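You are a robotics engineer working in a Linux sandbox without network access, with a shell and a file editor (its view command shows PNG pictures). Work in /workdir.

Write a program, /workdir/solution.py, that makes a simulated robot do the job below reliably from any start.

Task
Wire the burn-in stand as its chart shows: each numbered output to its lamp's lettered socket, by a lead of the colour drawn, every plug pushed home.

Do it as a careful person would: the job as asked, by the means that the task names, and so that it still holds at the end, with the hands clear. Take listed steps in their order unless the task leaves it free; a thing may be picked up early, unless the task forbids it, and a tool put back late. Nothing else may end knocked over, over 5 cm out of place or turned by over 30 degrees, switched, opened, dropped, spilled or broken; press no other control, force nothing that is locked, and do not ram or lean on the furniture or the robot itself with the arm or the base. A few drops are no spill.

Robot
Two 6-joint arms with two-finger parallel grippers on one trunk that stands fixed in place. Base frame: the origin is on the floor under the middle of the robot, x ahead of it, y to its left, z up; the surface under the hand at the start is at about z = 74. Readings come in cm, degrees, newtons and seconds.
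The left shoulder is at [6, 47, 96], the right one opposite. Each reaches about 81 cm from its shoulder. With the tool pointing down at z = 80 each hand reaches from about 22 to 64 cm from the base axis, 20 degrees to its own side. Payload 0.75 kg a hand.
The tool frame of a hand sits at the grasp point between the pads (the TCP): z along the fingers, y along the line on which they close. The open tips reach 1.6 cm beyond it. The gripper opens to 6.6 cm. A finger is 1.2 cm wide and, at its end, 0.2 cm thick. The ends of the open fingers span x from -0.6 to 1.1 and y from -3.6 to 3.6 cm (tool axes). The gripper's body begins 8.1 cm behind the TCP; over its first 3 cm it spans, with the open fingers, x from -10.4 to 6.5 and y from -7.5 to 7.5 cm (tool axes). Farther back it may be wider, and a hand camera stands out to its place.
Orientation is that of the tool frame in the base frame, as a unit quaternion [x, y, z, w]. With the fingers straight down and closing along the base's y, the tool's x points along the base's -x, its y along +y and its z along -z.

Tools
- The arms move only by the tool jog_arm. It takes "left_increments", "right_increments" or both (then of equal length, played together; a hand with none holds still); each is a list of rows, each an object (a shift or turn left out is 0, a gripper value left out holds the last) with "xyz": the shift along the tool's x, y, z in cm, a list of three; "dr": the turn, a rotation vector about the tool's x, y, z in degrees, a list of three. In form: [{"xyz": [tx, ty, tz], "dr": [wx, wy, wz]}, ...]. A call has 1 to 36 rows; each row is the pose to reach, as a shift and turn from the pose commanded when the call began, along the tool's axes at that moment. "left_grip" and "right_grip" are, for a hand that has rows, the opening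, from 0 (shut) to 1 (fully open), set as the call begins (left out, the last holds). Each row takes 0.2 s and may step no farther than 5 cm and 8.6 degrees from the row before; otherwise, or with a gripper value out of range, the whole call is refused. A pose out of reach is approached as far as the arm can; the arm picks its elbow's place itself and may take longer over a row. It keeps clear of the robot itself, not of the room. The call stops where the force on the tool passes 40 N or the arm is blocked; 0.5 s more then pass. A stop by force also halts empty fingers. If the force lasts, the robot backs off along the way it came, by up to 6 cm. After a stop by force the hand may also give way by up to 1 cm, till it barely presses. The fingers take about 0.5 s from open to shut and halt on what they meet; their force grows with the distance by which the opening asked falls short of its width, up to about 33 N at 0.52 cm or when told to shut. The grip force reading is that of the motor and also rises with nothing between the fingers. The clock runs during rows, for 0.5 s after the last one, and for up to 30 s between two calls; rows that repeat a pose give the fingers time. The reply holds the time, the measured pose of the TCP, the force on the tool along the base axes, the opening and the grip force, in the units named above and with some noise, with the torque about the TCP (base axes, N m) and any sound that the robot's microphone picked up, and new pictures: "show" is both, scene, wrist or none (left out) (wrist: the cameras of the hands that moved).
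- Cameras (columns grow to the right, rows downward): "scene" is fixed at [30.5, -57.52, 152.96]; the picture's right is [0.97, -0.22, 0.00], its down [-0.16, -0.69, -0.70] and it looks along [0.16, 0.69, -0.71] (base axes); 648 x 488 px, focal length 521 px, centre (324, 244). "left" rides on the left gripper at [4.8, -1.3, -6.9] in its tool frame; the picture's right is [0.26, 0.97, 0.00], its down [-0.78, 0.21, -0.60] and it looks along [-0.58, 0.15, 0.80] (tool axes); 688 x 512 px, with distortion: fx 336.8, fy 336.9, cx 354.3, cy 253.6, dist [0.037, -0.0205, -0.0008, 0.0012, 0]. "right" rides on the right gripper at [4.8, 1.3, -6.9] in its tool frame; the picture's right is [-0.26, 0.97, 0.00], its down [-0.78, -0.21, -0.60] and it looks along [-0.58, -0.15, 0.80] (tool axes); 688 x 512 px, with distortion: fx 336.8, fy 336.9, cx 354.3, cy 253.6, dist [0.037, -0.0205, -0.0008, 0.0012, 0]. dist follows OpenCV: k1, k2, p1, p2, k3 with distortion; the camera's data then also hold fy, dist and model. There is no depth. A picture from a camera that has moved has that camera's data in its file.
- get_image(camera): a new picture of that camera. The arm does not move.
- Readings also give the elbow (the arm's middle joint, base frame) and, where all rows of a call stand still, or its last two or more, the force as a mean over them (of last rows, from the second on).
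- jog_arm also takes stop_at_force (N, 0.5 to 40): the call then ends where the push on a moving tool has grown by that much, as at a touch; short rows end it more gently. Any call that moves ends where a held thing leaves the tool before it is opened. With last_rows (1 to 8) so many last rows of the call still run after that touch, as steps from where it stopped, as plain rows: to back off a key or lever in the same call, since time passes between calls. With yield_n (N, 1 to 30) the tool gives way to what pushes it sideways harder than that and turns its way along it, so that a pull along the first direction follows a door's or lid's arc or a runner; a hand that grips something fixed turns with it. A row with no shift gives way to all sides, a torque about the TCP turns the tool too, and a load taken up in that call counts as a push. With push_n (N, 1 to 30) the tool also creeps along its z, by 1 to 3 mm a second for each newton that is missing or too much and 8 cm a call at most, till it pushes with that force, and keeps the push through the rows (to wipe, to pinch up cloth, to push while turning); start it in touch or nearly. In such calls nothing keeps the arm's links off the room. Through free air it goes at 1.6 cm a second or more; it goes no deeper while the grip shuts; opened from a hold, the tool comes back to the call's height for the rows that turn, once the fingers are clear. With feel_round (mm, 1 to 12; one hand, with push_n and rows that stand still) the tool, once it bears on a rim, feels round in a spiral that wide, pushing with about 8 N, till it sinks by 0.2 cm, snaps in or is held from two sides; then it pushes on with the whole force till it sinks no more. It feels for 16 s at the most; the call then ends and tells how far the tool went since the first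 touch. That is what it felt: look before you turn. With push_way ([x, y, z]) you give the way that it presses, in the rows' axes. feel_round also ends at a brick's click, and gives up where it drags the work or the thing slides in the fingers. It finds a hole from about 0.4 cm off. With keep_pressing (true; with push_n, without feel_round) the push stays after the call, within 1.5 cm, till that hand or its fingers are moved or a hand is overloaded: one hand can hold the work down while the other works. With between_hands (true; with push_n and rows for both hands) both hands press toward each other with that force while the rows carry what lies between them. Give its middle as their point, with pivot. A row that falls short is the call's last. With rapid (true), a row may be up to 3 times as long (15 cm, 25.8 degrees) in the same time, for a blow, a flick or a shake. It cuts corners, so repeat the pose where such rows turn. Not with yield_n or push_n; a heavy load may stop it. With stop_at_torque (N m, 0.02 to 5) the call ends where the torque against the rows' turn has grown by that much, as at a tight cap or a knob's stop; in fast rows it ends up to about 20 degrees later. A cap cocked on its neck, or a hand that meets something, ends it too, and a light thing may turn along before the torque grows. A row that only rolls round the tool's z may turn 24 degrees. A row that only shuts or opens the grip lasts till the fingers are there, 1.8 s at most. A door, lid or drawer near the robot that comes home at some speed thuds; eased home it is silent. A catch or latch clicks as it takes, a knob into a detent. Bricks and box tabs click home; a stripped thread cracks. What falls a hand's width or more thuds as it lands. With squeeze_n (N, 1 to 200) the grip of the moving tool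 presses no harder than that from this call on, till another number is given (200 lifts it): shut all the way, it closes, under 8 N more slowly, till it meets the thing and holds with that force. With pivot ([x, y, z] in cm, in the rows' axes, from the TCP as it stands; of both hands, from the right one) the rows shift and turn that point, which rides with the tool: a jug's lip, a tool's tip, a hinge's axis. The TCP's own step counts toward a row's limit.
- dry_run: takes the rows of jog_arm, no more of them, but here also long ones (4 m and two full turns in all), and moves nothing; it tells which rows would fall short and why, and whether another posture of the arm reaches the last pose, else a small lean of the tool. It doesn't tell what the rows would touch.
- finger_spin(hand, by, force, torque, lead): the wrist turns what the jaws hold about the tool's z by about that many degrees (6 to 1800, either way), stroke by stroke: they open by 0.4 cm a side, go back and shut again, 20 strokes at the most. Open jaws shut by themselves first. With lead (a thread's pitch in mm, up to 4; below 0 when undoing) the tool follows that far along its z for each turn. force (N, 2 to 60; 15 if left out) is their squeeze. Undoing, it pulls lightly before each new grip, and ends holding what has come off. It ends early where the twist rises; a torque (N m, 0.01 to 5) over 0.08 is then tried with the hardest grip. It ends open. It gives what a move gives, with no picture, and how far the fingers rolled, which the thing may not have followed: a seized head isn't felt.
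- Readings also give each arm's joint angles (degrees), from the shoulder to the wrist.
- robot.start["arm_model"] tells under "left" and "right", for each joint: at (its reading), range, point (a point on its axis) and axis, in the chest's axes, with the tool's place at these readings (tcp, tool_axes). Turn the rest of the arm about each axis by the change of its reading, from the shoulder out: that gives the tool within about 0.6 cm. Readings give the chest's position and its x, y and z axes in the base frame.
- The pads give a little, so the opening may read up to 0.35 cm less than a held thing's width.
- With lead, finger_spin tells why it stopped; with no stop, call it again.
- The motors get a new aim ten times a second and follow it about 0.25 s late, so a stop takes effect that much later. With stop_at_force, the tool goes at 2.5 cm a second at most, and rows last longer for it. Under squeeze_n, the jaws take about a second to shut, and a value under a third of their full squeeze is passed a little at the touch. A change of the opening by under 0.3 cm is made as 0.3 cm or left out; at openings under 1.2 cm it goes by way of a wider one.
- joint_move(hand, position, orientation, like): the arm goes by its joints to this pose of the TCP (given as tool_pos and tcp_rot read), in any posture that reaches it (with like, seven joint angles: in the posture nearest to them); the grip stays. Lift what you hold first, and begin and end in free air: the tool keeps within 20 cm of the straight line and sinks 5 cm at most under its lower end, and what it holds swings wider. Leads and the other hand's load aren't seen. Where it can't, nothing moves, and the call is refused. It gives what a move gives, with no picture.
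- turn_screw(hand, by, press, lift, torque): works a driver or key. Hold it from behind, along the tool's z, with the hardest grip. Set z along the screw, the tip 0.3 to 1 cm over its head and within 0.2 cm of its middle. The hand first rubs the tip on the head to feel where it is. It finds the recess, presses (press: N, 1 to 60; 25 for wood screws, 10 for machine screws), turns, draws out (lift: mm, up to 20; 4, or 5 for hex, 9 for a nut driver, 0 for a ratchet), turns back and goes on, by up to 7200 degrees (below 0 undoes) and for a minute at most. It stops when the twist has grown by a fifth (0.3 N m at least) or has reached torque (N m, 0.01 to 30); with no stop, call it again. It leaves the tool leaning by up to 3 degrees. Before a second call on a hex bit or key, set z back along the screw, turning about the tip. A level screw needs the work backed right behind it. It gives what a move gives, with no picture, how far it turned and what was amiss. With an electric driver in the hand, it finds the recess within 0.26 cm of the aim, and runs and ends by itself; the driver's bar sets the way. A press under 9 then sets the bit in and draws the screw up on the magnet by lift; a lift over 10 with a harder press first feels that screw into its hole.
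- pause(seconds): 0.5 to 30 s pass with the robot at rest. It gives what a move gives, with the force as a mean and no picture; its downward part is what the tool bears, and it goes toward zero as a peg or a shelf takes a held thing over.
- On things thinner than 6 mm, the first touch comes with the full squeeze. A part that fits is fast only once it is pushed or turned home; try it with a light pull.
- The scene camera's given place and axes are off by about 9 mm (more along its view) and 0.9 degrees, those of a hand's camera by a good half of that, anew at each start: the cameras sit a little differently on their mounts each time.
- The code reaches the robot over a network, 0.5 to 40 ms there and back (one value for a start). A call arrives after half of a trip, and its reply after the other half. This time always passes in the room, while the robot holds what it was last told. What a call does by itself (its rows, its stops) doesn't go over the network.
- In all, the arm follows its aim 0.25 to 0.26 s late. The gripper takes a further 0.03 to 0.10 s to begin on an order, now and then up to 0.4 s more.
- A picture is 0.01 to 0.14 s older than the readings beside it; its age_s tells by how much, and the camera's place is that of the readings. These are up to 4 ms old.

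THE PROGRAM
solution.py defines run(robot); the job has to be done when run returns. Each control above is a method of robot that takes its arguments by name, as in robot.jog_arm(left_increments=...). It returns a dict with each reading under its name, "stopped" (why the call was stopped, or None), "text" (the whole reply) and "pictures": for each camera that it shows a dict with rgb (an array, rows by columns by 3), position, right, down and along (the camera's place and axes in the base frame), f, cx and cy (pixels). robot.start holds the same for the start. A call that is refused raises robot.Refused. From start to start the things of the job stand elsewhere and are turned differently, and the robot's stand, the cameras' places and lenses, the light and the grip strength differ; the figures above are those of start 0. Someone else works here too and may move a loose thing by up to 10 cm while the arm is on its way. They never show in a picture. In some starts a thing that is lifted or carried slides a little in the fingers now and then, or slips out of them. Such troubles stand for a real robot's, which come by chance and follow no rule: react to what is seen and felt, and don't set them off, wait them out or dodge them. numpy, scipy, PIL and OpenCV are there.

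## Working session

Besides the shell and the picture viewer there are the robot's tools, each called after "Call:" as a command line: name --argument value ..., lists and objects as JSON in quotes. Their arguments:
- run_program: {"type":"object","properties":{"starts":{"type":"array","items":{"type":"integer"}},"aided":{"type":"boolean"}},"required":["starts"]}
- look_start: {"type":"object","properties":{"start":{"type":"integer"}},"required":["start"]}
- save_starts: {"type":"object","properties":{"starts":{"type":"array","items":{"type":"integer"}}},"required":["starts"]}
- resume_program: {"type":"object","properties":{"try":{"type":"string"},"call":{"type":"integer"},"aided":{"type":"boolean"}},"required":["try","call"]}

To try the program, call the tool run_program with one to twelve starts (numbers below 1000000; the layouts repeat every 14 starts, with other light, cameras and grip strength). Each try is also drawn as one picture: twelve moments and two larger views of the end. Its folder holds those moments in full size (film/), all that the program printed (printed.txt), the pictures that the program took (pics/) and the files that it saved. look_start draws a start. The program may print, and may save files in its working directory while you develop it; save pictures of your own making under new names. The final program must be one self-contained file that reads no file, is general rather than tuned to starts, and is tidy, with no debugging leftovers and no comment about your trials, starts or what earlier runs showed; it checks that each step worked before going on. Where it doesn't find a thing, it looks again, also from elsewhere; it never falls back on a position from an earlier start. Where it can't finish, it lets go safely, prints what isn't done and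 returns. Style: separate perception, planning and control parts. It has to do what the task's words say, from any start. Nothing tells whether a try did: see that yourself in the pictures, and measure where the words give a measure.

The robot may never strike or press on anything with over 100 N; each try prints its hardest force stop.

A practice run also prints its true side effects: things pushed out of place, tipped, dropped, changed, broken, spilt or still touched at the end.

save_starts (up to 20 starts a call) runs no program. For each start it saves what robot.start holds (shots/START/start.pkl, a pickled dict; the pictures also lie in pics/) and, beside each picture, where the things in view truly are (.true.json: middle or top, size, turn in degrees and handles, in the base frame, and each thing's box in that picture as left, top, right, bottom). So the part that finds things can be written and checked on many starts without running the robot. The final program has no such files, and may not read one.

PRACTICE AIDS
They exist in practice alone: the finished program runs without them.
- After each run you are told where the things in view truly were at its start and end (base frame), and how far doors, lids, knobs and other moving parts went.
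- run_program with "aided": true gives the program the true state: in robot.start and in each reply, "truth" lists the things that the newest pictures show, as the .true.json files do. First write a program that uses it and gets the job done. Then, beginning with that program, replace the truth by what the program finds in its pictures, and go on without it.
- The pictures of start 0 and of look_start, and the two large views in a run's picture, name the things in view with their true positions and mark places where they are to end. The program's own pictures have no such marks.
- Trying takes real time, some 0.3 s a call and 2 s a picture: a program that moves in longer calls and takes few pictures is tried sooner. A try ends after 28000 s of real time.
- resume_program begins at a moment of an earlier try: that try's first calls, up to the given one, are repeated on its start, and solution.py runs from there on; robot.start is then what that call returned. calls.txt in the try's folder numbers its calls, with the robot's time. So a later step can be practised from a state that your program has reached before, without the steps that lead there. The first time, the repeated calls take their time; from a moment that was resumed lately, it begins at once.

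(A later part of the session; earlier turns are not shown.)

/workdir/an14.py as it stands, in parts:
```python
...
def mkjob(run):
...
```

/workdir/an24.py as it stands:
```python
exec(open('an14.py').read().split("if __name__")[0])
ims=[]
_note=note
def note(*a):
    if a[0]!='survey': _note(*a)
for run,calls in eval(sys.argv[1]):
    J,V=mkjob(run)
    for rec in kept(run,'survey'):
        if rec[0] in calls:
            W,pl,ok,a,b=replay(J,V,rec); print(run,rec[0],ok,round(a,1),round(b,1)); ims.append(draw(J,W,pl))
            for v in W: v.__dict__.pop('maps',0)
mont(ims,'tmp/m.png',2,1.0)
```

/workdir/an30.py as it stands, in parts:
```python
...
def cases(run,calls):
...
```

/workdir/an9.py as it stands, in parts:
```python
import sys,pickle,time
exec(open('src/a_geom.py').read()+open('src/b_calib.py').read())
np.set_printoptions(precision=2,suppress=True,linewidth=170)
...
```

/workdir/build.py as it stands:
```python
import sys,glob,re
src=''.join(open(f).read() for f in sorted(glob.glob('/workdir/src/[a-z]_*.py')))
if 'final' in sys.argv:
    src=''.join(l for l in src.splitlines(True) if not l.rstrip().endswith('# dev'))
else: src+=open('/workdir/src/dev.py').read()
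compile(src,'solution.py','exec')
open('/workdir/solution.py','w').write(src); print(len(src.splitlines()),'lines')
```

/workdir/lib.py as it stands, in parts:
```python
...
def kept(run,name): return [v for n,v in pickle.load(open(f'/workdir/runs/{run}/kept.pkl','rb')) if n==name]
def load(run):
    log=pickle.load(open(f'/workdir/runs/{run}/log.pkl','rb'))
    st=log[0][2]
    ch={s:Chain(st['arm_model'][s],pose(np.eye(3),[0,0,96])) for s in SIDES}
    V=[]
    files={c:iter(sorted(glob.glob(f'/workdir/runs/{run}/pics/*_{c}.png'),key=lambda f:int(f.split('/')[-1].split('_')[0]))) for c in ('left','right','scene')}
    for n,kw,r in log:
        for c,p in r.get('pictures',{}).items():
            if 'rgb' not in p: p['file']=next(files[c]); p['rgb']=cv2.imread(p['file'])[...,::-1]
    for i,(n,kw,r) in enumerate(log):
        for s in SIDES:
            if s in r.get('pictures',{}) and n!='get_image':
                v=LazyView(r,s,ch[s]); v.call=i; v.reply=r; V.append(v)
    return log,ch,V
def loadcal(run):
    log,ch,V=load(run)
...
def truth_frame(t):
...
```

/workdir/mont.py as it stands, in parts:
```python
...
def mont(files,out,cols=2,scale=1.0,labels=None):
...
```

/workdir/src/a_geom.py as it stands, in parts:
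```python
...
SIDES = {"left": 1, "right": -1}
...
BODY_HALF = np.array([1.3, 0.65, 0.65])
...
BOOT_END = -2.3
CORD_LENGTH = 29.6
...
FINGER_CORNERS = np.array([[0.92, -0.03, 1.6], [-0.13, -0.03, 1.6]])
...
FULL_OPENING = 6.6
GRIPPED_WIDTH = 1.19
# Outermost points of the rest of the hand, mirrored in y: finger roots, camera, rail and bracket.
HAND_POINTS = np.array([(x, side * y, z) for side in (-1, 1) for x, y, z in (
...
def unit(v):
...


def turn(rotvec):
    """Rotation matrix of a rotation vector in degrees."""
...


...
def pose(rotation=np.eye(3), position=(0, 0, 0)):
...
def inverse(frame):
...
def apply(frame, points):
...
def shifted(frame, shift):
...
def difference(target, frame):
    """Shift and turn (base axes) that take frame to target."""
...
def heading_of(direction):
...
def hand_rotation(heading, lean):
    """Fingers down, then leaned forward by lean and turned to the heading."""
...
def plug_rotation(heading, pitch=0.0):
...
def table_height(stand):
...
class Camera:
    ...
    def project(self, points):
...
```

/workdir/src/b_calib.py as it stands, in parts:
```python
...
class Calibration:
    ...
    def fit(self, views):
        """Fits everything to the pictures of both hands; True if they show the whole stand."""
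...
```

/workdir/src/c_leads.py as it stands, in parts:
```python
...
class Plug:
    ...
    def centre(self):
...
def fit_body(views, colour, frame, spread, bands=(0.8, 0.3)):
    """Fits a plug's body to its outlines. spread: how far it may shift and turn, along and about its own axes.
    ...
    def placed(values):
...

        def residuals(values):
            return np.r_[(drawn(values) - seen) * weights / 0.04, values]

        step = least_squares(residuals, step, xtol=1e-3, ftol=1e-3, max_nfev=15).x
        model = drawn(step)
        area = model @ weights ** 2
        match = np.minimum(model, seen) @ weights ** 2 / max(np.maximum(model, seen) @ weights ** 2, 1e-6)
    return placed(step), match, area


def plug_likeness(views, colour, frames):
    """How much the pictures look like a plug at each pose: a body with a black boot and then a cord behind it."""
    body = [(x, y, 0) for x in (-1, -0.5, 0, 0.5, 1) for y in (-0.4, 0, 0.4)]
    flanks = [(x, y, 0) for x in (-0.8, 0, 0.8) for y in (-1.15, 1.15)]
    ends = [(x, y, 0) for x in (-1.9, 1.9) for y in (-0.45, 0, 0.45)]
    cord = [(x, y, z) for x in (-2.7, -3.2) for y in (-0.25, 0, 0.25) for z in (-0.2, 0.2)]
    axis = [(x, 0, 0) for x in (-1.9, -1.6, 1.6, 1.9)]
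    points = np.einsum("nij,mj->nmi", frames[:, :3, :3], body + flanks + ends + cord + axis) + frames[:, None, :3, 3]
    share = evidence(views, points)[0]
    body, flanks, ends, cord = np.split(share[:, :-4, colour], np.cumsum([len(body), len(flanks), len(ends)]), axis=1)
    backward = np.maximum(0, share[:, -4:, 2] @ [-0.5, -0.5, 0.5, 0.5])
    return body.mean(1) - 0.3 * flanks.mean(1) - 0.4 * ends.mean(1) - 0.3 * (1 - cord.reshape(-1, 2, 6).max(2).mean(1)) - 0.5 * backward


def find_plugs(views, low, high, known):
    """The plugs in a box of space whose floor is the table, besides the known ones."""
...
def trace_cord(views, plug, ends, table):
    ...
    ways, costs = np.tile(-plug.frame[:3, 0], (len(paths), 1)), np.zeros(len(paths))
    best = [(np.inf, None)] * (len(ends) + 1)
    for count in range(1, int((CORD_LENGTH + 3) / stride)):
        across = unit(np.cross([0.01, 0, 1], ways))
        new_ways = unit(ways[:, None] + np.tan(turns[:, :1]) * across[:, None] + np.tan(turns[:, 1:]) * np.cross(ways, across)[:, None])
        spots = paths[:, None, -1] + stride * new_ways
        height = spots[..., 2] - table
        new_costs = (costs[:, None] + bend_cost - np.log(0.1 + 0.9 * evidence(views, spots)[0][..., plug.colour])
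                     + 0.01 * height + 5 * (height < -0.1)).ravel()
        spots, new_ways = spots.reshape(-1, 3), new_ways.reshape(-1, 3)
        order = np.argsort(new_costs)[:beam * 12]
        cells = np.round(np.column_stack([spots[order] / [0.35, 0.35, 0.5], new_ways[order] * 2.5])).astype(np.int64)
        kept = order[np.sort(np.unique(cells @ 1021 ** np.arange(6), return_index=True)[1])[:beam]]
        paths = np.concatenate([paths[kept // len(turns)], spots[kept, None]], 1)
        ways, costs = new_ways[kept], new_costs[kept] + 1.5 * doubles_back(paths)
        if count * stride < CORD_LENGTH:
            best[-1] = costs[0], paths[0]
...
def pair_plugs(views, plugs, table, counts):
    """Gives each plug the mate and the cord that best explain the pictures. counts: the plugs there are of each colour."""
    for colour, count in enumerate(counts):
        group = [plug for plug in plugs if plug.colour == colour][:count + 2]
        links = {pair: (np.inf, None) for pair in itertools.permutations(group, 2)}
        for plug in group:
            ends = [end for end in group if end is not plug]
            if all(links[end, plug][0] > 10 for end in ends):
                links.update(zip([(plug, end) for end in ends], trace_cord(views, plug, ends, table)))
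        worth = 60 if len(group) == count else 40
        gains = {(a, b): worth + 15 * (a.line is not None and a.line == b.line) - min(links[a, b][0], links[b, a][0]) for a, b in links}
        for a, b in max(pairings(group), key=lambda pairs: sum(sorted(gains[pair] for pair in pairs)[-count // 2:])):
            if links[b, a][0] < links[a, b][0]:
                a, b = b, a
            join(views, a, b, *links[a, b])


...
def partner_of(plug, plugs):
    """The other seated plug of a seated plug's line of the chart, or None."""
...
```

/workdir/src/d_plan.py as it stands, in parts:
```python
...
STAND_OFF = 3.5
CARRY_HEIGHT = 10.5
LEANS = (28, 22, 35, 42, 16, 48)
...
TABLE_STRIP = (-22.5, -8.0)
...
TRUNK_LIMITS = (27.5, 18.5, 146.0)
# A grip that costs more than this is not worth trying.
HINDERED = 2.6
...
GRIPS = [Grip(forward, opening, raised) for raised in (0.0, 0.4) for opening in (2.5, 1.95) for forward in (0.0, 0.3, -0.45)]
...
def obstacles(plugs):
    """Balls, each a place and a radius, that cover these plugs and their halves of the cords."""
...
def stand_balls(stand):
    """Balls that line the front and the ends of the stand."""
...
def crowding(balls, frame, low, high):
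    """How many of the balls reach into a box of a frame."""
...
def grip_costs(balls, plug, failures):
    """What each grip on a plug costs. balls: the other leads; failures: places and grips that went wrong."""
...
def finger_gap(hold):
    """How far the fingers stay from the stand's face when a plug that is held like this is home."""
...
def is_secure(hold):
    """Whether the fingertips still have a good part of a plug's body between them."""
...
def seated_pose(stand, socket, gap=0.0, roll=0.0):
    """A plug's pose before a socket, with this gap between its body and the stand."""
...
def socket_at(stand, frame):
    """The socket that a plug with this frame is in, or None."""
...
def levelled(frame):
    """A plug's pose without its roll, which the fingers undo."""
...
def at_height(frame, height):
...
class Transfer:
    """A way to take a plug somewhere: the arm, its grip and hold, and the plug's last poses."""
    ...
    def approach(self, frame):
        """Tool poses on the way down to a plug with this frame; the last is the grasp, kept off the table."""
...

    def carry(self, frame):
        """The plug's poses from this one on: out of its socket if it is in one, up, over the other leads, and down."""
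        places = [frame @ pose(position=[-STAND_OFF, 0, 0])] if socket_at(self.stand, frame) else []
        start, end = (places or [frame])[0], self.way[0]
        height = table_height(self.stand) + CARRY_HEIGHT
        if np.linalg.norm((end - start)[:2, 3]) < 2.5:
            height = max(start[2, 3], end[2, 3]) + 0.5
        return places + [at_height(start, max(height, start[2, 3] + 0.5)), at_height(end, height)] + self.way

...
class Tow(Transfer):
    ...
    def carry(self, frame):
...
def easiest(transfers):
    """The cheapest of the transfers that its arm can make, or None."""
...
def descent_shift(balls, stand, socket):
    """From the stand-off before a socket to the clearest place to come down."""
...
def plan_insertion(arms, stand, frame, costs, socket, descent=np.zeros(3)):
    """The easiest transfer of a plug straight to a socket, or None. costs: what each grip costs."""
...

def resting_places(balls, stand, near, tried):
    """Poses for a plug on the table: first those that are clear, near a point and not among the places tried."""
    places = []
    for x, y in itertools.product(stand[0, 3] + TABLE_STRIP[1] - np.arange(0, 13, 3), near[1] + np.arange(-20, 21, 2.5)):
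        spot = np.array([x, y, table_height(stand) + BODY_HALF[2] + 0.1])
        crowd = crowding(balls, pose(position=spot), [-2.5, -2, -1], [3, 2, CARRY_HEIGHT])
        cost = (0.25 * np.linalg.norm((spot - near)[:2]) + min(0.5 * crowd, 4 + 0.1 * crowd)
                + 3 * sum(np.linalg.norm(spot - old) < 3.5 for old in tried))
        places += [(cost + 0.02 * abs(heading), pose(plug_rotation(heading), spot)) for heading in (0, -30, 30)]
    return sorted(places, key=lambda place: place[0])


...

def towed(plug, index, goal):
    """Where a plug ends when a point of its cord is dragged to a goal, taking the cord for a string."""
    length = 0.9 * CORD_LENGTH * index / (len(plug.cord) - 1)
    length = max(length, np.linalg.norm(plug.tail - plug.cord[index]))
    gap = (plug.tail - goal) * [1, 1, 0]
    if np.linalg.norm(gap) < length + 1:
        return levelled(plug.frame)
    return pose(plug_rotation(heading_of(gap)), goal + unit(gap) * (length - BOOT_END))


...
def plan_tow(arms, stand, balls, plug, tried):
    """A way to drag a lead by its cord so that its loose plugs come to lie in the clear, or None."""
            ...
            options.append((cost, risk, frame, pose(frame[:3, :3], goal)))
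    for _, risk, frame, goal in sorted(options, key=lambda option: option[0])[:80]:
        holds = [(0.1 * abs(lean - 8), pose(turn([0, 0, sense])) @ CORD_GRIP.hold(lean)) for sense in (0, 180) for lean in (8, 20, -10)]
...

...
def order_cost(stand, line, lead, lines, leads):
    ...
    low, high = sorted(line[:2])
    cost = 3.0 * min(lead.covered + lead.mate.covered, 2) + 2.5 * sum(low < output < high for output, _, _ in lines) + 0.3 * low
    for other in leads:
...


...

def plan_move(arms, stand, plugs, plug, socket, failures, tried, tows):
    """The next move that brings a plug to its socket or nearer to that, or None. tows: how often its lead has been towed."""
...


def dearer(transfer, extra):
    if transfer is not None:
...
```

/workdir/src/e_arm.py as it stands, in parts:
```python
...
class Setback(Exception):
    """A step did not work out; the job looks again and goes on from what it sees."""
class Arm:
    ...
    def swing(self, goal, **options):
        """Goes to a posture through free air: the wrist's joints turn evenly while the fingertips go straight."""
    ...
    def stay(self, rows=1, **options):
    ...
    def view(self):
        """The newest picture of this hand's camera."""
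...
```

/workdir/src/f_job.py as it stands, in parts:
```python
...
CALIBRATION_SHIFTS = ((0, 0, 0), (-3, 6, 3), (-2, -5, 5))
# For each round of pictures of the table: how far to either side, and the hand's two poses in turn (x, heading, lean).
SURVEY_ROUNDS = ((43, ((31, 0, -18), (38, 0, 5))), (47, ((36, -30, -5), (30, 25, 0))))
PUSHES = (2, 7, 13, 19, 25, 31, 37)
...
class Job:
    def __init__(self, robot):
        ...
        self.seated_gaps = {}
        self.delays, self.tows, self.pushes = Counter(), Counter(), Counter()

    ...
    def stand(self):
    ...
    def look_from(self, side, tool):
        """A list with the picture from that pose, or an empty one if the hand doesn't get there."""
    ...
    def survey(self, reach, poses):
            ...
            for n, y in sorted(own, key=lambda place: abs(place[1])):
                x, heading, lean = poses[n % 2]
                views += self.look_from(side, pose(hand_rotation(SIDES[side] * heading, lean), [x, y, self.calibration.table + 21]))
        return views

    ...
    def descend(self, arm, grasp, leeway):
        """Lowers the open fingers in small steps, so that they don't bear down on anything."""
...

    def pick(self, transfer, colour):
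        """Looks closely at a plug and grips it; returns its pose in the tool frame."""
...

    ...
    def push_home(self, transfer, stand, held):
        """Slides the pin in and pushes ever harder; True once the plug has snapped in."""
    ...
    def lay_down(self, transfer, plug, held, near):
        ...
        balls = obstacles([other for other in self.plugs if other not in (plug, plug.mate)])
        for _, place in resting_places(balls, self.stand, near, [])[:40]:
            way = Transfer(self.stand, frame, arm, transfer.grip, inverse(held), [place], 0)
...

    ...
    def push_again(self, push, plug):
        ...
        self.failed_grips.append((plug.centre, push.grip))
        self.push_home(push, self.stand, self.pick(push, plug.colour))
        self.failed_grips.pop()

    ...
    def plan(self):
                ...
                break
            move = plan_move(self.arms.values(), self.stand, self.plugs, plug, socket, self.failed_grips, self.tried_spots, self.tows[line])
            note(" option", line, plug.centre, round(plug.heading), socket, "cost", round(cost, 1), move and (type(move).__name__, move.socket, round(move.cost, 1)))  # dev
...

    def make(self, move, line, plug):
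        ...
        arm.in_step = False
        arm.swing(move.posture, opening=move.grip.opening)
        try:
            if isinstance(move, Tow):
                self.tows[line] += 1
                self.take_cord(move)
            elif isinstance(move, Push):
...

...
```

View /workdir/tmp/m.png

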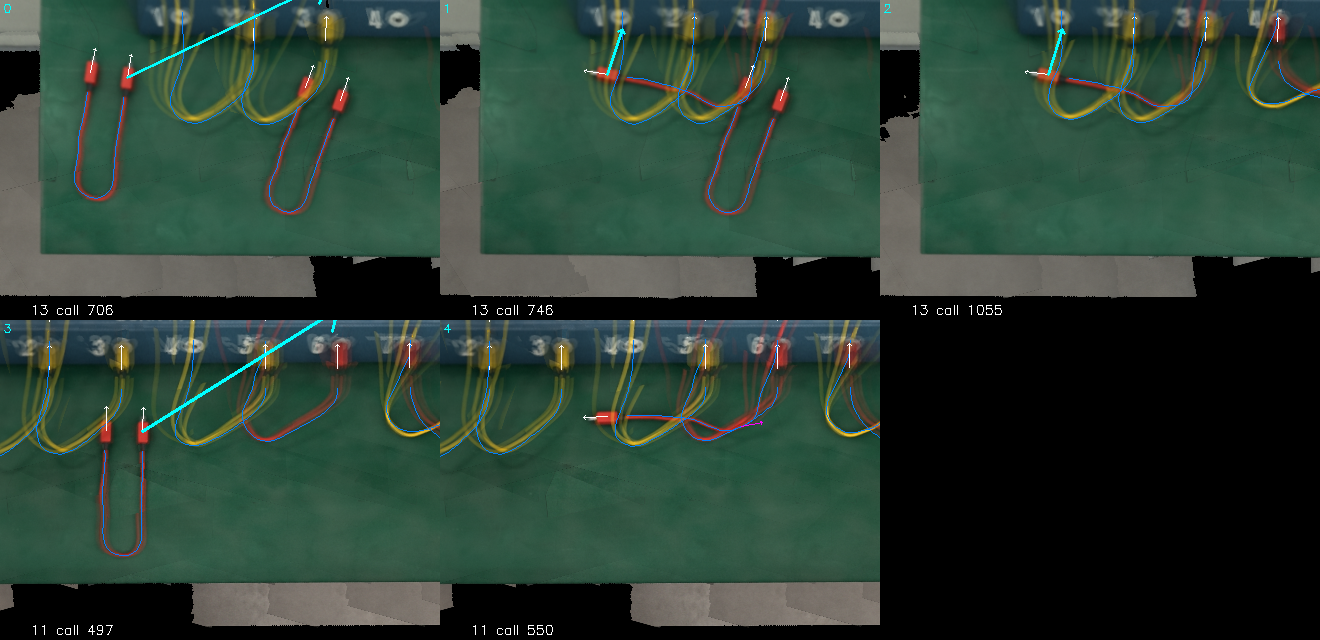

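```bash
cd /workdir && python3 - <<'EOF'
def sub(p,pairs):
    s=open(p).read()
    for a,b in pairs:
        if isinstance(a,tuple): a=s[s.index(a[0]):s.index(a[1])]
        assert s.count(a)==1,(p,a[:60],s.count(a))
        s=s.replace(a,b)
    open(p,'w').write(s)
import inspect; open('edit.py','w').write(inspect.getsource(sub) if False else '''def sub(p,pairs):
    s=open(p).read()
    for a,b in pairs:
        if isinstance(a,tuple): a=s[s.index(a[0]):s.index(a[1])]
        assert s.count(a)==1,(p,a[:60],s.count(a))
        s=s.replace(a,b)
    open(p,'w').write(s)
''')
sub('src/a_geom.py',[('GRIPPED_WIDTH = 1.19\n','''# What the opening reads on a plug that is gripped by its faces, and by its edges.
GRIPPED_WIDTH = 1.19
EDGEWISE_WIDTH = 1.66
''')])
sub('src/c_leads.py',[('''def plug_likeness(''','''def fit_rolled(views, colour, frame, spread, roll):
    """Fits a plug that is rolled by this much from its frame. Returns the frame, and how well the outlines match."""
    seen, match, _ = fit_body(views, colour, frame @ pose(turn([roll, 0, 0])), spread)
    return seen @ pose(turn([-roll, 0, 0])), match


def look_closely(views, colour, frame, table):
    """Where a plug is that was last seen with this frame, lying flat or on an edge, and how well that matches."""
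    fits = [fit_rolled(views, colour, frame, [0.5, 0.5, 0.2, 3, 4, 6], roll) for roll in (0, 45)]
    if len(views) > 1 and min(np.linalg.norm((seen - frame)[:3, 3]) for seen, _ in fits) > 0.35:
        fits = [fit_rolled(views[-1:], colour, frame, [0.5, 0.5, 0.02, 3, 4, 6], 0)]
    seen, match = max(fits, key=lambda fit: fit[1] - 0.002 * np.linalg.norm(difference(fit[0], frame)[3:]))
    sight = seen[:3, 3] - views[-1].pose[:3, 3]
    return shifted(seen, sight / sight[2] * max(0, table + BODY_HALF[2] - 0.1 - seen[2, 3])), match


def plug_likeness(''')])
sub('src/d_plan.py',[
('''# A grip that costs more''','''# A plug that is carried farther than this from its loose mate, boot to boot, drags it along.
DRAG_LENGTH = 20.5
# A grip that costs more'''),
(('def resting_places','def towed'),'''def drag_cost(balls, stand, plug, place):
    """How badly a plug's mate fares if the plug is taken to this place: a loose one must not be dragged under other cords."""
    tail = apply(place, [BOOT_END, 0, 0])
    if plug.mate.socket is not None:
        return np.inf if np.linalg.norm(plug.mate.tail - tail) > CORD_LENGTH - 7 else 0.0
    gap = (plug.mate.tail - tail) * [1, 1, 0]
    if np.linalg.norm(gap) < DRAG_LENGTH:
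        return 0.0
    lying = at_height(pose(plug_rotation(heading_of(gap)), tail + unit(gap) * (DRAG_LENGTH - BOOT_END)), table_height(stand) + BODY_HALF[2])
    over = crowding(balls, lying, [-5, -2, 1.8], [3.2, 2, CARRY_HEIGHT])
    return min(1.5 * over, 9.0)


def resting_places(balls, stand, plug, near, tried):
    """Poses for a plug on the table: first those that are clear, near a point and not among the places tried."""
    places = []
    for x, y in itertools.product(stand[0, 3] + TABLE_STRIP[1] - np.arange(0, 13, 3), near[1] + np.arange(-20, 21, 2.5)):
        spot = np.array([x, y, table_height(stand) + BODY_HALF[2] + 0.1])
        crowd = crowding(balls, pose(position=spot), [-2.5, -2, -1], [3, 2, CARRY_HEIGHT])
        cost = (0.25 * np.linalg.norm((spot - near)[:2]) + min(0.5 * crowd, 4 + 0.1 * crowd)
                + 3 * sum(np.linalg.norm(spot - old) < 3.5 for old in tried))
        for heading in (0, -30, 30):
            place = pose(plug_rotation(heading), spot)
            places.append((cost + 0.02 * abs(heading) + drag_cost(balls, stand, plug, place), place))
    return sorted((place for place in places if place[0] < np.inf), key=lambda place: place[0])


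def plan_relocation(arms, stand, balls, plug, costs, socket, tried):
    """A transfer of a plug to a place on the table from which it can be taken to its socket, or at least toward it."""
    frame, grip, best = levelled(plug.frame), min(costs, key=costs.get), None
    holds = [(0.04 * abs(lean - LEANS[0]), grip.hold(lean)) for lean in (28, 16, 38, 0)]
    holds += [(1.5, pose(turn([0, 0, 180])) @ grip.hold(lean)) for lean in (0, -16)]
    for place_cost, place in resting_places(balls, stand, plug, seated_pose(stand, socket, 9)[:3, 3], tried)[:150]:
        if best is not None and best[0] < place_cost + 0.6:
            break
        if np.abs(difference(place, frame) / [3, 3, 3, 25, 25, 25]).max() < 1:
            continue
        transfer = easiest([Transfer(stand, frame, arm, grip, hold, [place], cost) for cost, hold in holds for arm in arms])
        if transfer is None:
            continue
        sprung = place @ pose(turn([0, 0, 35 * np.sign(place[1, 3] - plug.mate.centre[1])]))
        onward = [plan_insertion(arms, stand, lying, {grip: grip.cost for grip in GRIPS}, socket) for lying in (place, sprung)]
        cost = place_cost + 0.3 * transfer.cost + sum(6 if way is None else 0.5 * way.cost for way in onward)
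        if best is None or cost < best[0]:
            best = cost, dearer(transfer, costs[grip] + drag_cost(balls, stand, plug, place))
    return best and best[1]


'''),
(('def plan_move','def dearer'),'''def plan_move(arms, stand, plugs, plug, socket, failures, tried, detours):
    """The next move that brings a plug to its socket or nearer to that, or None. detours: how often its lead has been shifted."""
    balls, lying = obstacles([other for other in plugs if other not in (plug, plug.mate)]), socket_at(stand, plug.frame) is None
    costs = grip_costs(np.vstack([balls, stand_balls(stand)]) if lying else balls, plug, failures)
    move = plan_insertion(arms, stand, levelled(plug.frame), costs, socket, descent_shift(balls, stand, socket))
    if plug.mate.socket is None:
        move = dearer(move, drag_cost(balls, stand, plug, seated_pose(stand, socket, STAND_OFF / 2)))
    if not isinstance(move, Push) and (move is None or move.cost > min(costs.values()) + 3.5 + detours):
        move = cheaper(move, dearer(plan_relocation(arms, stand, balls, plug, costs, socket, tried), 3 + detours))
    if not lying:
        return move
    hindered = min(costs.values()) > HINDERED or plug.quality == 0
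    risk, tow_cost = max(12 * hindered, 8 * plug.trapped, 6 * plug.mate.trapped), 5 + 1.5 * detours
    move = dearer(move, risk)
    if move is None or (risk > 0 and tow_cost < move.cost):
        end = plug.mate if plug.mate.trapped and not (hindered or plug.trapped) else plug
        move = cheaper(move, dearer(plan_tow(arms, stand, balls, end, tried), tow_cost))
    return move


def cheaper(*transfers):
    return min((transfer for transfer in transfers if transfer is not None), key=lambda transfer: transfer.cost, default=None)


'''),
('+ 2.5 * sum(low < output < high','+ 2.0 * sum(low < output < high'),
('for _, risk, frame, goal in sorted(options, key=lambda option: option[0])[:80]:','for _, risk, frame, goal in sorted(options, key=lambda option: option[0])[:80]:'),
])
sub('src/f_job.py',[
('''and the hand's two poses in turn (x, heading, lean).
SURVEY_ROUNDS = ((43, ((31, 0, -18), (38, 0, 5))), (47, ((36, -30, -5), (30, 25, 0))))''','''and the hand's two poses in turn (way before the stand, heading, lean).
SURVEY_ROUNDS = ((43, ((18, 12, -32), (14, 0, 0))), (47, ((15, -30, -5), (18, 25, -25))))'''),
('''                x, heading, lean = poses[n % 2]
                views += self.look_from(side, pose(hand_rotation(SIDES[side] * heading, lean), [x, y, self.calibration.table + 21]))''','''                before, heading, lean = poses[n % 2]
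                position = [self.stand[0, 3] - before, y, self.calibration.table + 21]
                views += self.look_from(side, pose(hand_rotation(SIDES[side] * heading, lean), position))'''),
('self.delays, self.tows, self.pushes','self.delays, self.detours, self.pushes'),
(('    def pick(self','    def carry(self'),'''    def grip(self, transfer, frame):
        """Grips the plug with this frame; returns its pose in the tool frame."""
        arm = transfer.arm
        self.descend(arm, transfer.approach(frame)[-1], 0.12)
        held = inverse(arm.tool) @ frame
        held[1, 3] = 0
        arm.stay(4, opening=0)
        note(" shut", arm.opening)  # dev
        if abs(arm.opening - GRIPPED_WIDTH) > 0.1 and abs(arm.opening - EDGEWISE_WIDTH) > 0.04:
            raise Setback("the fingers did not close on the plug alone")
        return held

    def pick(self, transfer, colour):
        """Looks closely at a plug on the way down to it, and grips it."""
        arm, frame, views = transfer.arm, transfer.frame, []
        for stage in (1, 2):
            arm.move(transfer.approach(frame)[stage], pace=2.0 / stage, show="wrist")
            views.append(arm.view())
            seen, match = look_closely(views, colour, frame, self.calibration.table)
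            note(" approach", stage, difference(seen, transfer.frame), round(match, 2), 0, "z", round(seen[2, 3] - self.calibration.table, 2))  # dev
            if match < 0.6:
                raise Setback("the plug is no longer where it was")
            frame = levelled(seen) @ inverse(levelled(frame)) @ frame
        return self.grip(transfer, frame)

    def see_held(self, arm, colour, held):
        """The pose of the gripped plug in the tool frame, as the newest picture shows it."""
        if arm.opening < GRIPPED_WIDTH - 0.2:
            raise Setback("the plug has left the fingers")
        roll = 45 if arm.opening > EDGEWISE_WIDTH - 0.2 else 0
        seen, match = fit_rolled([arm.view()], colour, arm.tool @ held, [0.3, 0.1, 0.3, 1, 10, 1], roll)
        hold = inverse(seen) @ arm.tool
        note(" held", difference(inverse(held) @ inverse(hold), np.eye(4)), round(match, 2), 0, arm.opening, "tips", apply(hold, FINGER_CORNERS)[:, ::2].ravel(), "gap", round(finger_gap(hold), 2))  # dev
        if match < 0.65 or not is_secure(hold):
            raise Setback("the plug has slid in the fingers")
        return inverse(hold)

'''),
('resting_places(balls, self.stand, near, [])','resting_places(balls, self.stand, plug, near, [])'),
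('''        self.push_home(push, self.stand, self.pick(push, plug.colour))
''','''        push.arm.move(*push.approach(push.frame)[1:3], pace=1.5)
        self.grip(push, push.frame)
        self.push_home(push, self.stand, inverse(push.arm.tool) @ push.frame)
'''),
('self.tried_spots, self.tows[line])','self.tried_spots, self.detours[line])'),
('''                self.tows[line] += 1
''',''),
('''        arm.swing(move.posture, opening=move.grip.opening)
''','''        self.detours[line] += move.socket is None
        arm.swing(move.posture, opening=move.grip.opening)
'''),
])
EOF
grep -n "fit_rolled\|spread" src/c_leads.py | head -20; python3 build.py
```

```text
117:def fit_body(views, colour, frame, spread, bands=(0.8, 0.3)):
118:    """Fits a plug's body to its outlines. spread: how far it may shift and turn, along and about its own axes.
122:    spread, step = np.asarray(spread, float), np.zeros(6)
126:        return frame @ pose(turn(values[3:] * spread[3:]), values[:3] * spread[:3])
148:def fit_rolled(views, colour, frame, spread, roll):
150:    seen, match, _ = fit_body(views, colour, frame @ pose(turn([roll, 0, 0])), spread)
156:    fits = [fit_rolled(views, colour, frame, [0.5, 0.5, 0.2, 3, 4, 6], roll) for roll in (0, 45)]
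158:        fits = [fit_rolled(views[-1:], colour, frame, [0.5, 0.5, 0.02, 3, 4, 6], 0)]
1944 lines
```

```bash
cd /workdir && python3 - <<'EOF'
from edit import sub
sub('src/c_leads.py',[
(('def fit_rolled','def look_closely'),''),
('''def fit_body(views, colour, frame, spread, bands=(0.8, 0.3)):
    """Fits a plug's body to its outlines. spread: how far it may shift and turn, along and about its own axes.

    Returns the pose, how well the outlines match (0 to 1) and the area that was compared.
    """
    spread, step = np.asarray(spread, float), np.zeros(6)
''','''def fit_body(views, colour, frame, spread, edgewise=False):
    """Fits a plug's body to its outlines. spread: how far it may shift and turn, along and about the frame's axes.

    Returns the pose, how well the outlines match (0 to 1) and the area that was compared.
    """
    spread, step, roll = np.asarray(spread, float), np.zeros(6), pose(turn([45 * edgewise, 0, 0]))
'''),
('''values[:3] * spread[:3])

    for band in bands:''','''values[:3] * spread[:3]) @ roll

    for band in (0.8, 0.3):'''),
('    return placed(step), match, area','    return placed(step) @ inverse(roll), match, area'),
('''    fits = [fit_rolled(views, colour, frame, [0.5, 0.5, 0.2, 3, 4, 6], roll) for roll in (0, 45)]
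    if len(views) > 1 and min(np.linalg.norm((seen - frame)[:3, 3]) for seen, _ in fits) > 0.35:
        fits = [fit_rolled(views[-1:], colour, frame, [0.5, 0.5, 0.02, 3, 4, 6], 0)]
    seen, match = max(''','''    fits = [fit_body(views, colour, frame, [0.5, 0.5, 0.2, 3, 4, 6], edgewise) for edgewise in (False, True)]
    if len(views) > 1 and all(np.linalg.norm((fit[0] - frame)[:3, 3]) > 0.35 for fit in fits):
        fits = [fit_body(views[-1:], colour, frame, [0.5, 0.5, 0.02, 3, 4, 6])]
    seen, match, _ = max('''),
])
sub('src/f_job.py',[('''        roll = 45 if arm.opening > EDGEWISE_WIDTH - 0.2 else 0
        seen, match = fit_rolled([arm.view()], colour, arm.tool @ held, [0.3, 0.1, 0.3, 1, 10, 1], roll)
''','''        edgewise = arm.opening > EDGEWISE_WIDTH - 0.2
        seen, match, _ = fit_body([arm.view()], colour, arm.tool @ held, [0.3, 0.1, 0.3, 1, 10, 1], edgewise)
''')])
EOF
grep -n "bands" src/*.py; cat > an32.py <<'EOF'
exec(open('an30.py').read().split("if __name__")[0])
for run,calls in (('012_start12',(427,458,484)),('012_start13',(836,858)),('011_start6',(998,)),('012_start8',(603,229)),('012_start7',(1096,)),('012_start2',(155,182,236,272)),('011_start1',(159,185)),('011_start5',(249,))):
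    for call,p,W,C in cases(run,calls):
        frame=levelled(p[1])
        for st in (1,2):
            seen,match=look_closely(W[:st],p[0],frame,C.table); frame=levelled(seen)
        print(run,call,'%s m%.2f z%.2f'%(difference(seen,levelled(p[1])).round(1),match,seen[2,3]-C.table))
EOF
python3 an32.py; python3 short.py 012_start9 | tail -8 | cut -c1-150;  python3 short.py 012_start12 | tail -12 | cut -c1-150
```

```text
012_start12 427 [-0.2 -0.1 -0.3 14.  -4.1  3. ] m0.80 z0.55
012_start12 458 [ 0.1 -0.  -0.3  1.1  5.5  0.5] m0.92 z0.76
012_start12 484 [ 0.1 -0.  -0.3 -0.4  5.2  0.4] m0.93 z0.80
012_start13 836 [ 0.1  0.2 -0.3  7.8 -2.9 -0.1] m0.85 z0.55
012_start13 858 [ 0.   0.1 -0.2  8.5 -0.5  1.2] m0.84 z0.55
011_start6 998 [ 0.   0.1 -0.3  8.3 -6.2  1.7] m0.83 z0.55
012_start8 229 [ 0.   0.  -0.1  6.6 -4.6  0.4] m0.90 z0.55
012_start8 603 [ 0.   0.4  0.2 16.4 -9.4  3.1] m0.79 z0.55
012_start7 1096 [ 0.1 -0.  -0.2  4.7  2.8  0.2] m0.91 z0.55
012_start2 155 [ 0.   0.   0.1  3.  -1.7  0.4] m0.94 z0.91
012_start2 182 [ 0.1 -0.  -0.   4.   0.1  2.1] m0.94 z0.87
012_start2 236 [ 0.1 -0.1 -0.1  2.7 -1.5  0.2] m0.93 z0.55
012_start2 272 [-0.  -0.2 -0.1 -0.1 -1.6  1.5] m0.92 z0.55
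011_start1 159 [ 0.1 -0.  -0.1  2.9 12.9 -0.6] m0.93 z0.86
011_start1 185 [ 0.1  0.   0.  -0.6  0.9  1.7] m0.93 z1.00
011_start5 249 [ 0.  -0.2 -0.2  2.1 15.7  0.3] m0.93 z0.85
529 L43 y(39,-14,0.2) h-83 (0, 4) r l22 r0 g0 c0.4 | 28 9 of 9 r19 r14 r-1?inf r-5?inf y-14 r-35 r-40
580 L35 r(34,14,0.1) h9 REL 37,-13 h-30 l l38 r0 g0 c3.4 | 28 10 of 10 r19 r14 r-1?inf r-5?inf r-36 r-40
623 L35 r(33,13,0.2) h73 (0, 3) l l28 r0 g0 c0.2 | 28 10 of 10 r13 r-1?inf r-5?inf r-12 r-35 r-40
675 L35 r(38,-12,0.2) h-44 (1, 5) r l28 r0 g0 c0.0 | 28 11 of 11 r-1?inf r-5?inf r-12 r-35 r-40
731 L67 r(37,-35,0.2) h21 REL 34,-16 h0 r l-0 r0 g0 c4.1 | 28 12 of 12 r-1?inf r-5?inf r-35 r-40
773 L67 r(34,-16,0.2) h17 (0, 6) r l28 r0 g0 c0.0 | 28 12 of 12 r-1?inf r-5?inf r-16 r-37
824 L67 r(37,-36,0.2) h-45 (1, 7) r l28 r0 g0 c0.0 | 28 13 of 13 r-1?inf r-5?inf r-36 [('proud', (1, 3), (0.25))]
S 965 28 14 of 14 r-1?inf r-5?inf
652 L35 r(34,15,0.2) h-26 TOW 31,21>26,18 h-27 l l8 r0 gcord c5.0 | 14 12 of 12 r37 r32T r19T r15
694 L02 r(35,32,0.1) h32 TOW 32,30>26,27 h34 l l8 r0 gcord c6.5 | 28 12 of 12 r37 r32T r17?inf r15?inf
735 L02 r(34,36,0.2) h19 (0, 0) l l22 r0 g0 c1.0 | 28 12 of 12 r36 r29 r17?inf r15?inf
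786 L02 r(34,25,0.2) h-53 TOW 31,28>27,28 h-58 l l8 r0 gcord c8.1 | 28 13 of 13 r25 r17?142 r15?142
827 L02 r(29,25,0.3) h-82 (1, 2) l l22 r0 g0 c0.4 | 28 13 of 13 r25 r17?inf r15?inf
879 L35 r(33,15,0.3) h-10 TOW 30,17>26,17 h71 l l8 r0 gcord c16.0 | 28 14 of 14 r17?141 r15?141
950 L35 r(33,15,0.3) h-10 REL 35,-13 h-30 l l38 r0 g0 c19.4 | 28 14 of 14 r17?60 r15?60
   SETBACK something is in the way of the fingers 960
990 L35 r(33,15,0.3) h-10 REL 35,-13 h-30 l l38 r0 g1 c20.7 | 28 14 of 14 r17?147 r15?147
   SETBACK the fingers did not close on the plug alone 1001
1091 L35 r(33,15,0.3) h-10 TOW 28,17>28,7 h116 l Fl0 r0 gcord c10.8 | 28 14 of 14 r17?144 r15?144
S 1222 28 14 of 14 r17?inf r15?inf
```

```bash
cd /workdir && python3 an24.py "(('012_start9',(965,)),('012_start12',(694,879,950,1222)),('012_start13',(706,)),('012_start11',(497,)),('012_start3',(369,)))" 2>&1 | cut -c1-170
```

```text
(no output)
```

View /workdir/tmp/m.png

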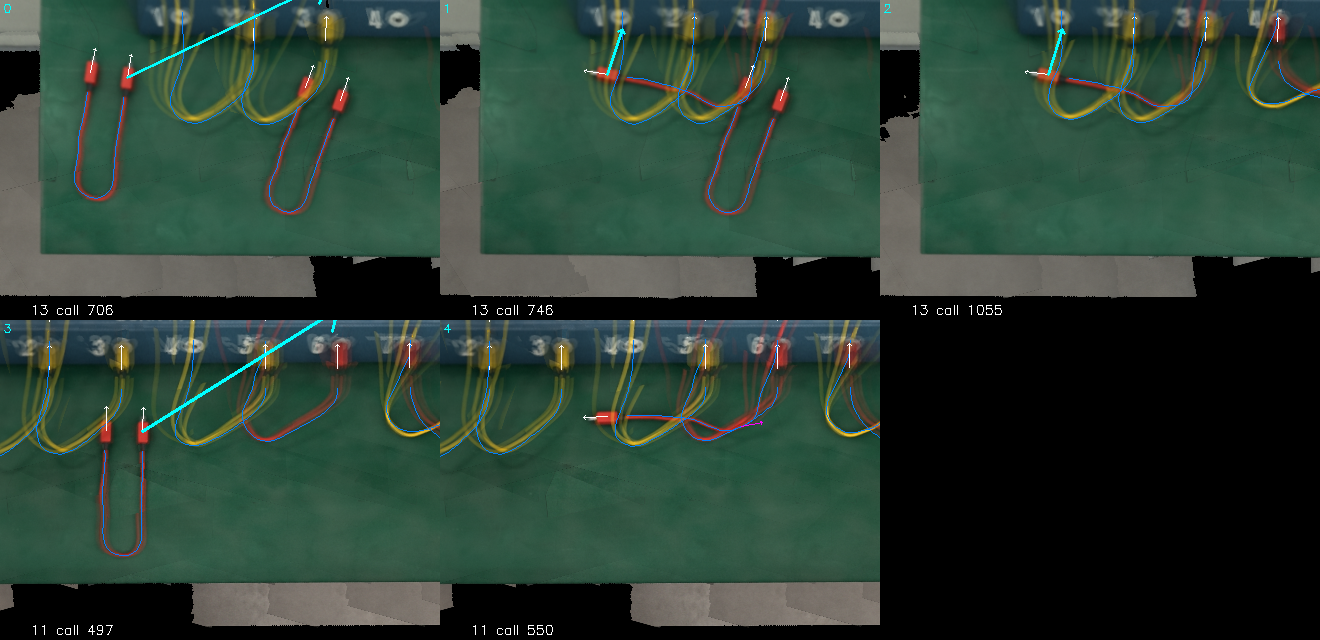

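```bash
cd /workdir && free -m | head -2; python3 -u an24.py "(('012_start9',(965,)),('012_start12',(694,879,950,1222)),('012_start13',(706,)),('012_start11',(497,)),('012_start3',(369,)))" 2>&1 | cut -c1-170; echo ${PIPESTATUS[0]}
```

```text
               total        used        free      shared  buff/cache   available
Mem:            3984         281        3775          13         101        3702
  tow 1.3 0.1 [29.21 -5.05 74.8 ] [25.74 -7.05 74.7 ]
 option (5, 4, 0) [33.75 -5.3  74.8 ] -4 (0, 5) cost 7.2 ('Tow', None, np.float64(5.1))
  tow 6.8 5.0 [28.46 -5.01 74.73] [26.46 -8.48 74.7 ]
 option (5, 4, 0) [30.75 -2.17 89.23] 10 (1, 4) cost 10.1 ('Transfer', (1, 4), np.float64(12.0))
012_start9 965 False 16.8 2.0
  tow 1.1 0.0 [31.65 30.15 74.77] [25.65 30.15 74.77]
 option (0, 2, 0) [35.01 32.38 74.7 ] 32 (1, 2) cost 1.0 ('Tow', None, np.float64(5.0))
  tow 1.1 0.0 [31.65 30.15 74.77] [25.65 30.15 74.77]
 option (0, 2, 0) [34.73 37.08 74.84] 30 (0, 0) cost 4.5 ('Tow', None, np.float64(5.0))
012_start12 694 False 15.5 1.4
  tow 8.4 5.1 [27.27 15.6  74.85] [27.27  9.6  74.77]
 option (3, 5, 0) [23.28  6.02 90.11] -60 (1, 5) cost 7.9 ('Tow', None, np.float64(12.6))
  tow 3.3 0.1 [28.01 15.53 74.93] [26.01 12.06 74.77]
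 option (3, 5, 0) [32.54 15.07 74.93] -10 (0, 3) cost 12.4 ('Tow', None, np.float64(5.2))
012_start12 879 False 14.0 8.9
  tow 8.2 5.1 [27.28 15.61 74.86] [27.28  9.61 74.77]
 option (3, 5, 0) [24.3   6.5  89.02] -45 (1, 5) cost 7.9 ('Tow', None, np.float64(12.6))
  tow 3.1 0.1 [28.02 15.54 74.95] [26.02 12.07 74.77]
 option (3, 5, 0) [32.54 15.07 74.94] -11 (0, 3) cost 13.1 ('Tow', None, np.float64(5.2))
012_start12 950 False 13.9 6.9
  tow 8.3 5.1 [27.27 15.59 74.85] [27.27  9.59 74.77]
 option (3, 5, 0) [23.16  6.37 89.64] -58 (1, 5) cost 7.9 ('Tow', None, np.float64(12.6))
  tow 3.3 0.1 [28.01 15.53 74.92] [26.01 12.06 74.77]
 option (3, 5, 0) [32.53 15.06 74.92] -11 (0, 3) cost 12.9 ('Tow', None, np.float64(5.2))
012_start12 1222 False 13.7 10.1
 option (0, 2, 0) [45.36 34.16 74.49] -12 (1, 2) cost 1.0 ('Transfer', None, np.float64(4.1))
  tow 4.2 0.0 [ 29.72 -22.94  74.55] [ 29.72 -35.94  74.55]
 option (4, 3, 1) [ 40.49 -14.6   74.72] 17 (1, 3) cost 1.9 ('Tow', None, np.float64(5.0))
012_start13 706 True 7.5 1.0
 option (3, 5, 0) [41.11 -2.79 74.45] -1 (1, 5) cost 1.9 ('Transfer', None, np.float64(3.0))
 option (0, 2, 0) [35.98 18.22 74.55] -22 (1, 2) cost 4.0 ('Transfer', None, np.float64(3.4))
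012_start11 497 True 8.4 0.3
137
```

```bash
cd /workdir && python3 - <<'EOF'
from edit import sub
sub('lib.py',[('def load(run):','WANT=None\ndef load(run):'),
('''    for n,kw,r in log:
        for c,p in r.get('pictures',{}).items():
            if 'rgb' not in p: p['file']=next(files[c]); p['rgb']=cv2.imread(p['file'])[...,::-1]
''','''    for i,(n,kw,r) in enumerate(log):
        for c,p in r.get('pictures',{}).items():
            if 'rgb' not in p:
                p['file']=next(files[c])
                if WANT is None or WANT(i): p['rgb']=cv2.imread(p['file'])[...,::-1]
'''),
("if s in r.get('pictures',{}) and n!='get_image':","if s in r.get('pictures',{}) and n!='get_image' and 'rgb' in r['pictures'][s]:")])
sub('an24.py',[("    J,V=mkjob(run)","    WANT=lambda i:any(c-36<i<c for c in calls)\n    J,V=mkjob(run)")])
sub('src/c_leads.py',[('5 * (height < -0.1)).ravel()','5 * ((height < -0.1) | (height > 10.5))).ravel()')])
EOF
python3 -u an24.py "(('012_start9',(965,)),('012_start12',(694,879)),('012_start13',(706,)),('012_start11',(497,)),('012_start3',(369,)))" 2>&1 | grep -v "  tow"| cut -c1-170
```

```text
 option (5, 4, 0) [33.75 -5.3  74.8 ] -4 (0, 5) cost 7.2 ('Tow', None, np.float64(5.1))
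 option (5, 4, 0) [22.24 -5.18 79.  ] -152 (1, 4) cost 10.1 ('Tow', None, np.float64(12.5))
012_start9 965 False 15.1 26.3
 option (0, 2, 0) [35.01 32.38 74.7 ] 32 (1, 2) cost 1.0 ('Tow', None, np.float64(5.0))
 option (0, 2, 0) [34.73 37.08 74.84] 30 (0, 0) cost 4.5 ('Tow', None, np.float64(5.0))
012_start12 694 False 14.7 1.3
 option (3, 5, 0) [27.51 11.12 83.55] 6 (1, 5) cost 7.9 ('Tow', None, np.float64(12.6))
 option (3, 5, 0) [32.54 15.07 74.93] -10 (0, 3) cost 18.9 ('Tow', None, np.float64(5.2))
012_start12 879 False 12.8 3.0
 option (0, 2, 0) [45.36 34.16 74.49] -12 (1, 2) cost 1.0 ('Transfer', None, np.float64(4.1))
 option (4, 3, 1) [ 40.49 -14.6   74.72] 17 (1, 3) cost 1.9 ('Tow', None, np.float64(5.0))
012_start13 706 True 7.4 1.0
 option (3, 5, 0) [41.11 -2.79 74.45] -1 (1, 5) cost 1.9 ('Transfer', None, np.float64(3.0))
 option (0, 2, 0) [35.98 18.22 74.55] -22 (1, 2) cost 4.0 ('Transfer', None, np.float64(3.4))
012_start11 497 True 8.0 0.3
 option (0, 2, 0) [34.56 37.54 74.75] -17 (1, 2) cost 1.0 ('Transfer', None, np.float64(4.1))
 option (4, 3, 1) [38.63 -6.25 74.72] 3 (1, 3) cost 1.9 ('Transfer', None, np.float64(3.4))
 option (0, 2, 0) [35.79 41.9  74.72] -17 (0, 0) cost 3.9 ('Transfer', None, np.float64(4.1))
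 option (7, 6, 1) [ 42.21 -20.04  74.69] 6 (0, 7) cost 4.8 ('Transfer', (0, 7), np.float64(0.0))
012_start3 369 False 20.4 3.0
```

View /workdir/tmp/m.png

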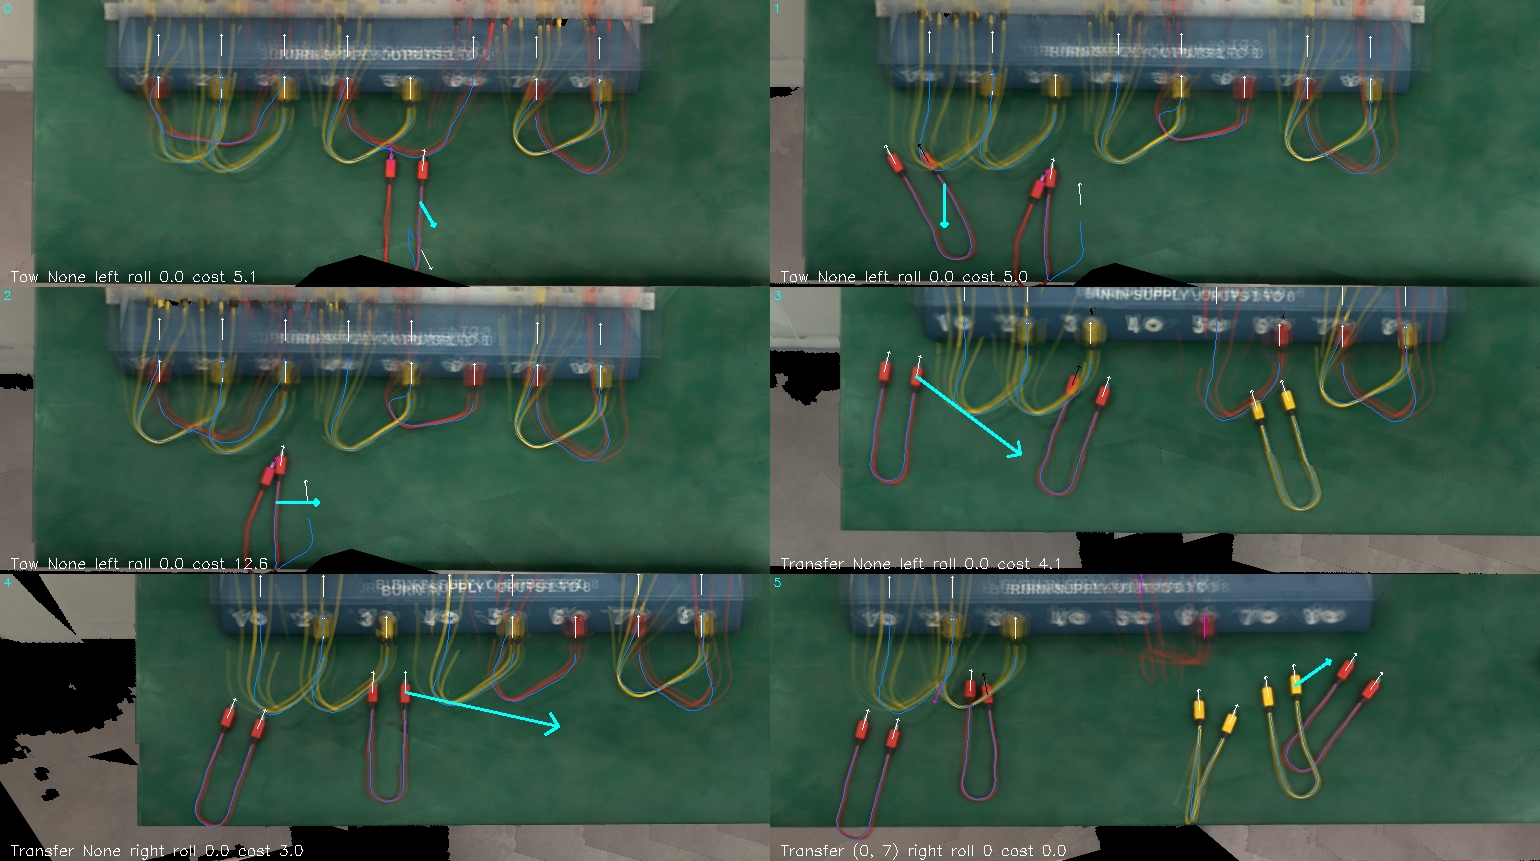

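```bash
cd /workdir && python3 - <<'EOF'
from edit import sub
sub('src/c_leads.py',[('''        gains = {(a, b): worth + 15 * (a.line is not None and a.line == b.line) - min(links[a, b][0], links[b, a][0]) for a, b in links}
''','''        gains = {(a, b): worth - min(links[a, b][0], links[b, a][0]) for a, b in links}
        gains.update({(a, b): max(gains[a, b] + 15, 1) for a, b in links if partner_of(a, group) is b})
''')])
EOF
cat > an33.py <<'EOF'
exec(open('an14.py').read().split("if __name__")[0])
run,call=sys.argv[1],int(sys.argv[2]); spot=np.array(eval(sys.argv[3]))
WANT=lambda i:call-36<i<call
J,V=mkjob(run); rec=[r for r in kept(run,'survey') if r[0]==call][-1]; W=[v for v in V if v.call<call][-rec[1]:]
_fit=fit_body
def fit_body(views,colour,frame,*a):
    f,m,ar=_fit(views,colour,frame,*a); print(colour,frame[:3,3],round(heading_of(frame[:3,0])),'like',plug_likeness(views,colour,frame[None]),'->',f[:3,3],round(heading_of(f[:3,0])),round(m,2),round(ar,1),plug_likeness(views,colour,f[None])); return f,m,ar
P=find_plugs(W,[spot[0]-6,spot[1]-6,J.calibration.table],[spot[0]+6,spot[1]+6],[])
print([(p.centre,round(p.heading),round(p.quality,2)) for p in P])
T=[t for n,kw,r in J.robot.log[call-30:call] for t in r.get('truth',[]) if 'plug' in t['name'] and np.linalg.norm(np.array(t['centre'][:2])-spot)<6]
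print({(tuple(t['centre']),t['yaw']) for t in T})
for t in {tuple(t['centre']):t for t in T}.values():
    F=truth_frame(t); print(F[:3,3],plug_likeness(W,0,F[None]),_fit(W,0,F,[0.6,0.6,0.4,5,8,15])[1:])
ims=[]
for v in W:
    c=v.project(np.r_[spot,74.6])
    if not np.isnan(c).any() and 60<c[0]<628 and 60<c[1]<452:
        x,y=c.astype(int); ims.append(cv2.resize(np.clip(v.rgb[y-60:y+60,x-60:x+60,::-1]*1.4,0,255).astype(np.uint8),None,fx=2,fy=2))
mont(ims[:6],'tmp/m.png',6,1.0)
EOF
python3 an33.py 012_start12 879 "(32,16)"
```

```text
0 [32.62 14.93 74.82] -15 like [0.87] -> [32.54 15.07 74.93] -10 0.88 50.7 [0.88]
0 [30.93 16.95 74.82] -15 like [0.89] -> [31.04 16.74 74.99] -24 0.88 50.8 [0.82]
[(array([32.54, 15.07, 74.93]), -10, np.float64(0.88)), (array([31.04, 16.74, 74.99]), -24, np.float64(0.82))]
{((32.3, 15.3, 74.6), -96.0), ((30.7, 17.1, 74.6), -112.0)}
[31.44 16.8  74.65] [0.7] (np.float64(0.8794625075170116), np.float64(50.889692369102775))
[33.1  15.22 74.65] [0.64] (np.float64(0.8802159884776107), np.float64(50.81164260677208))
```

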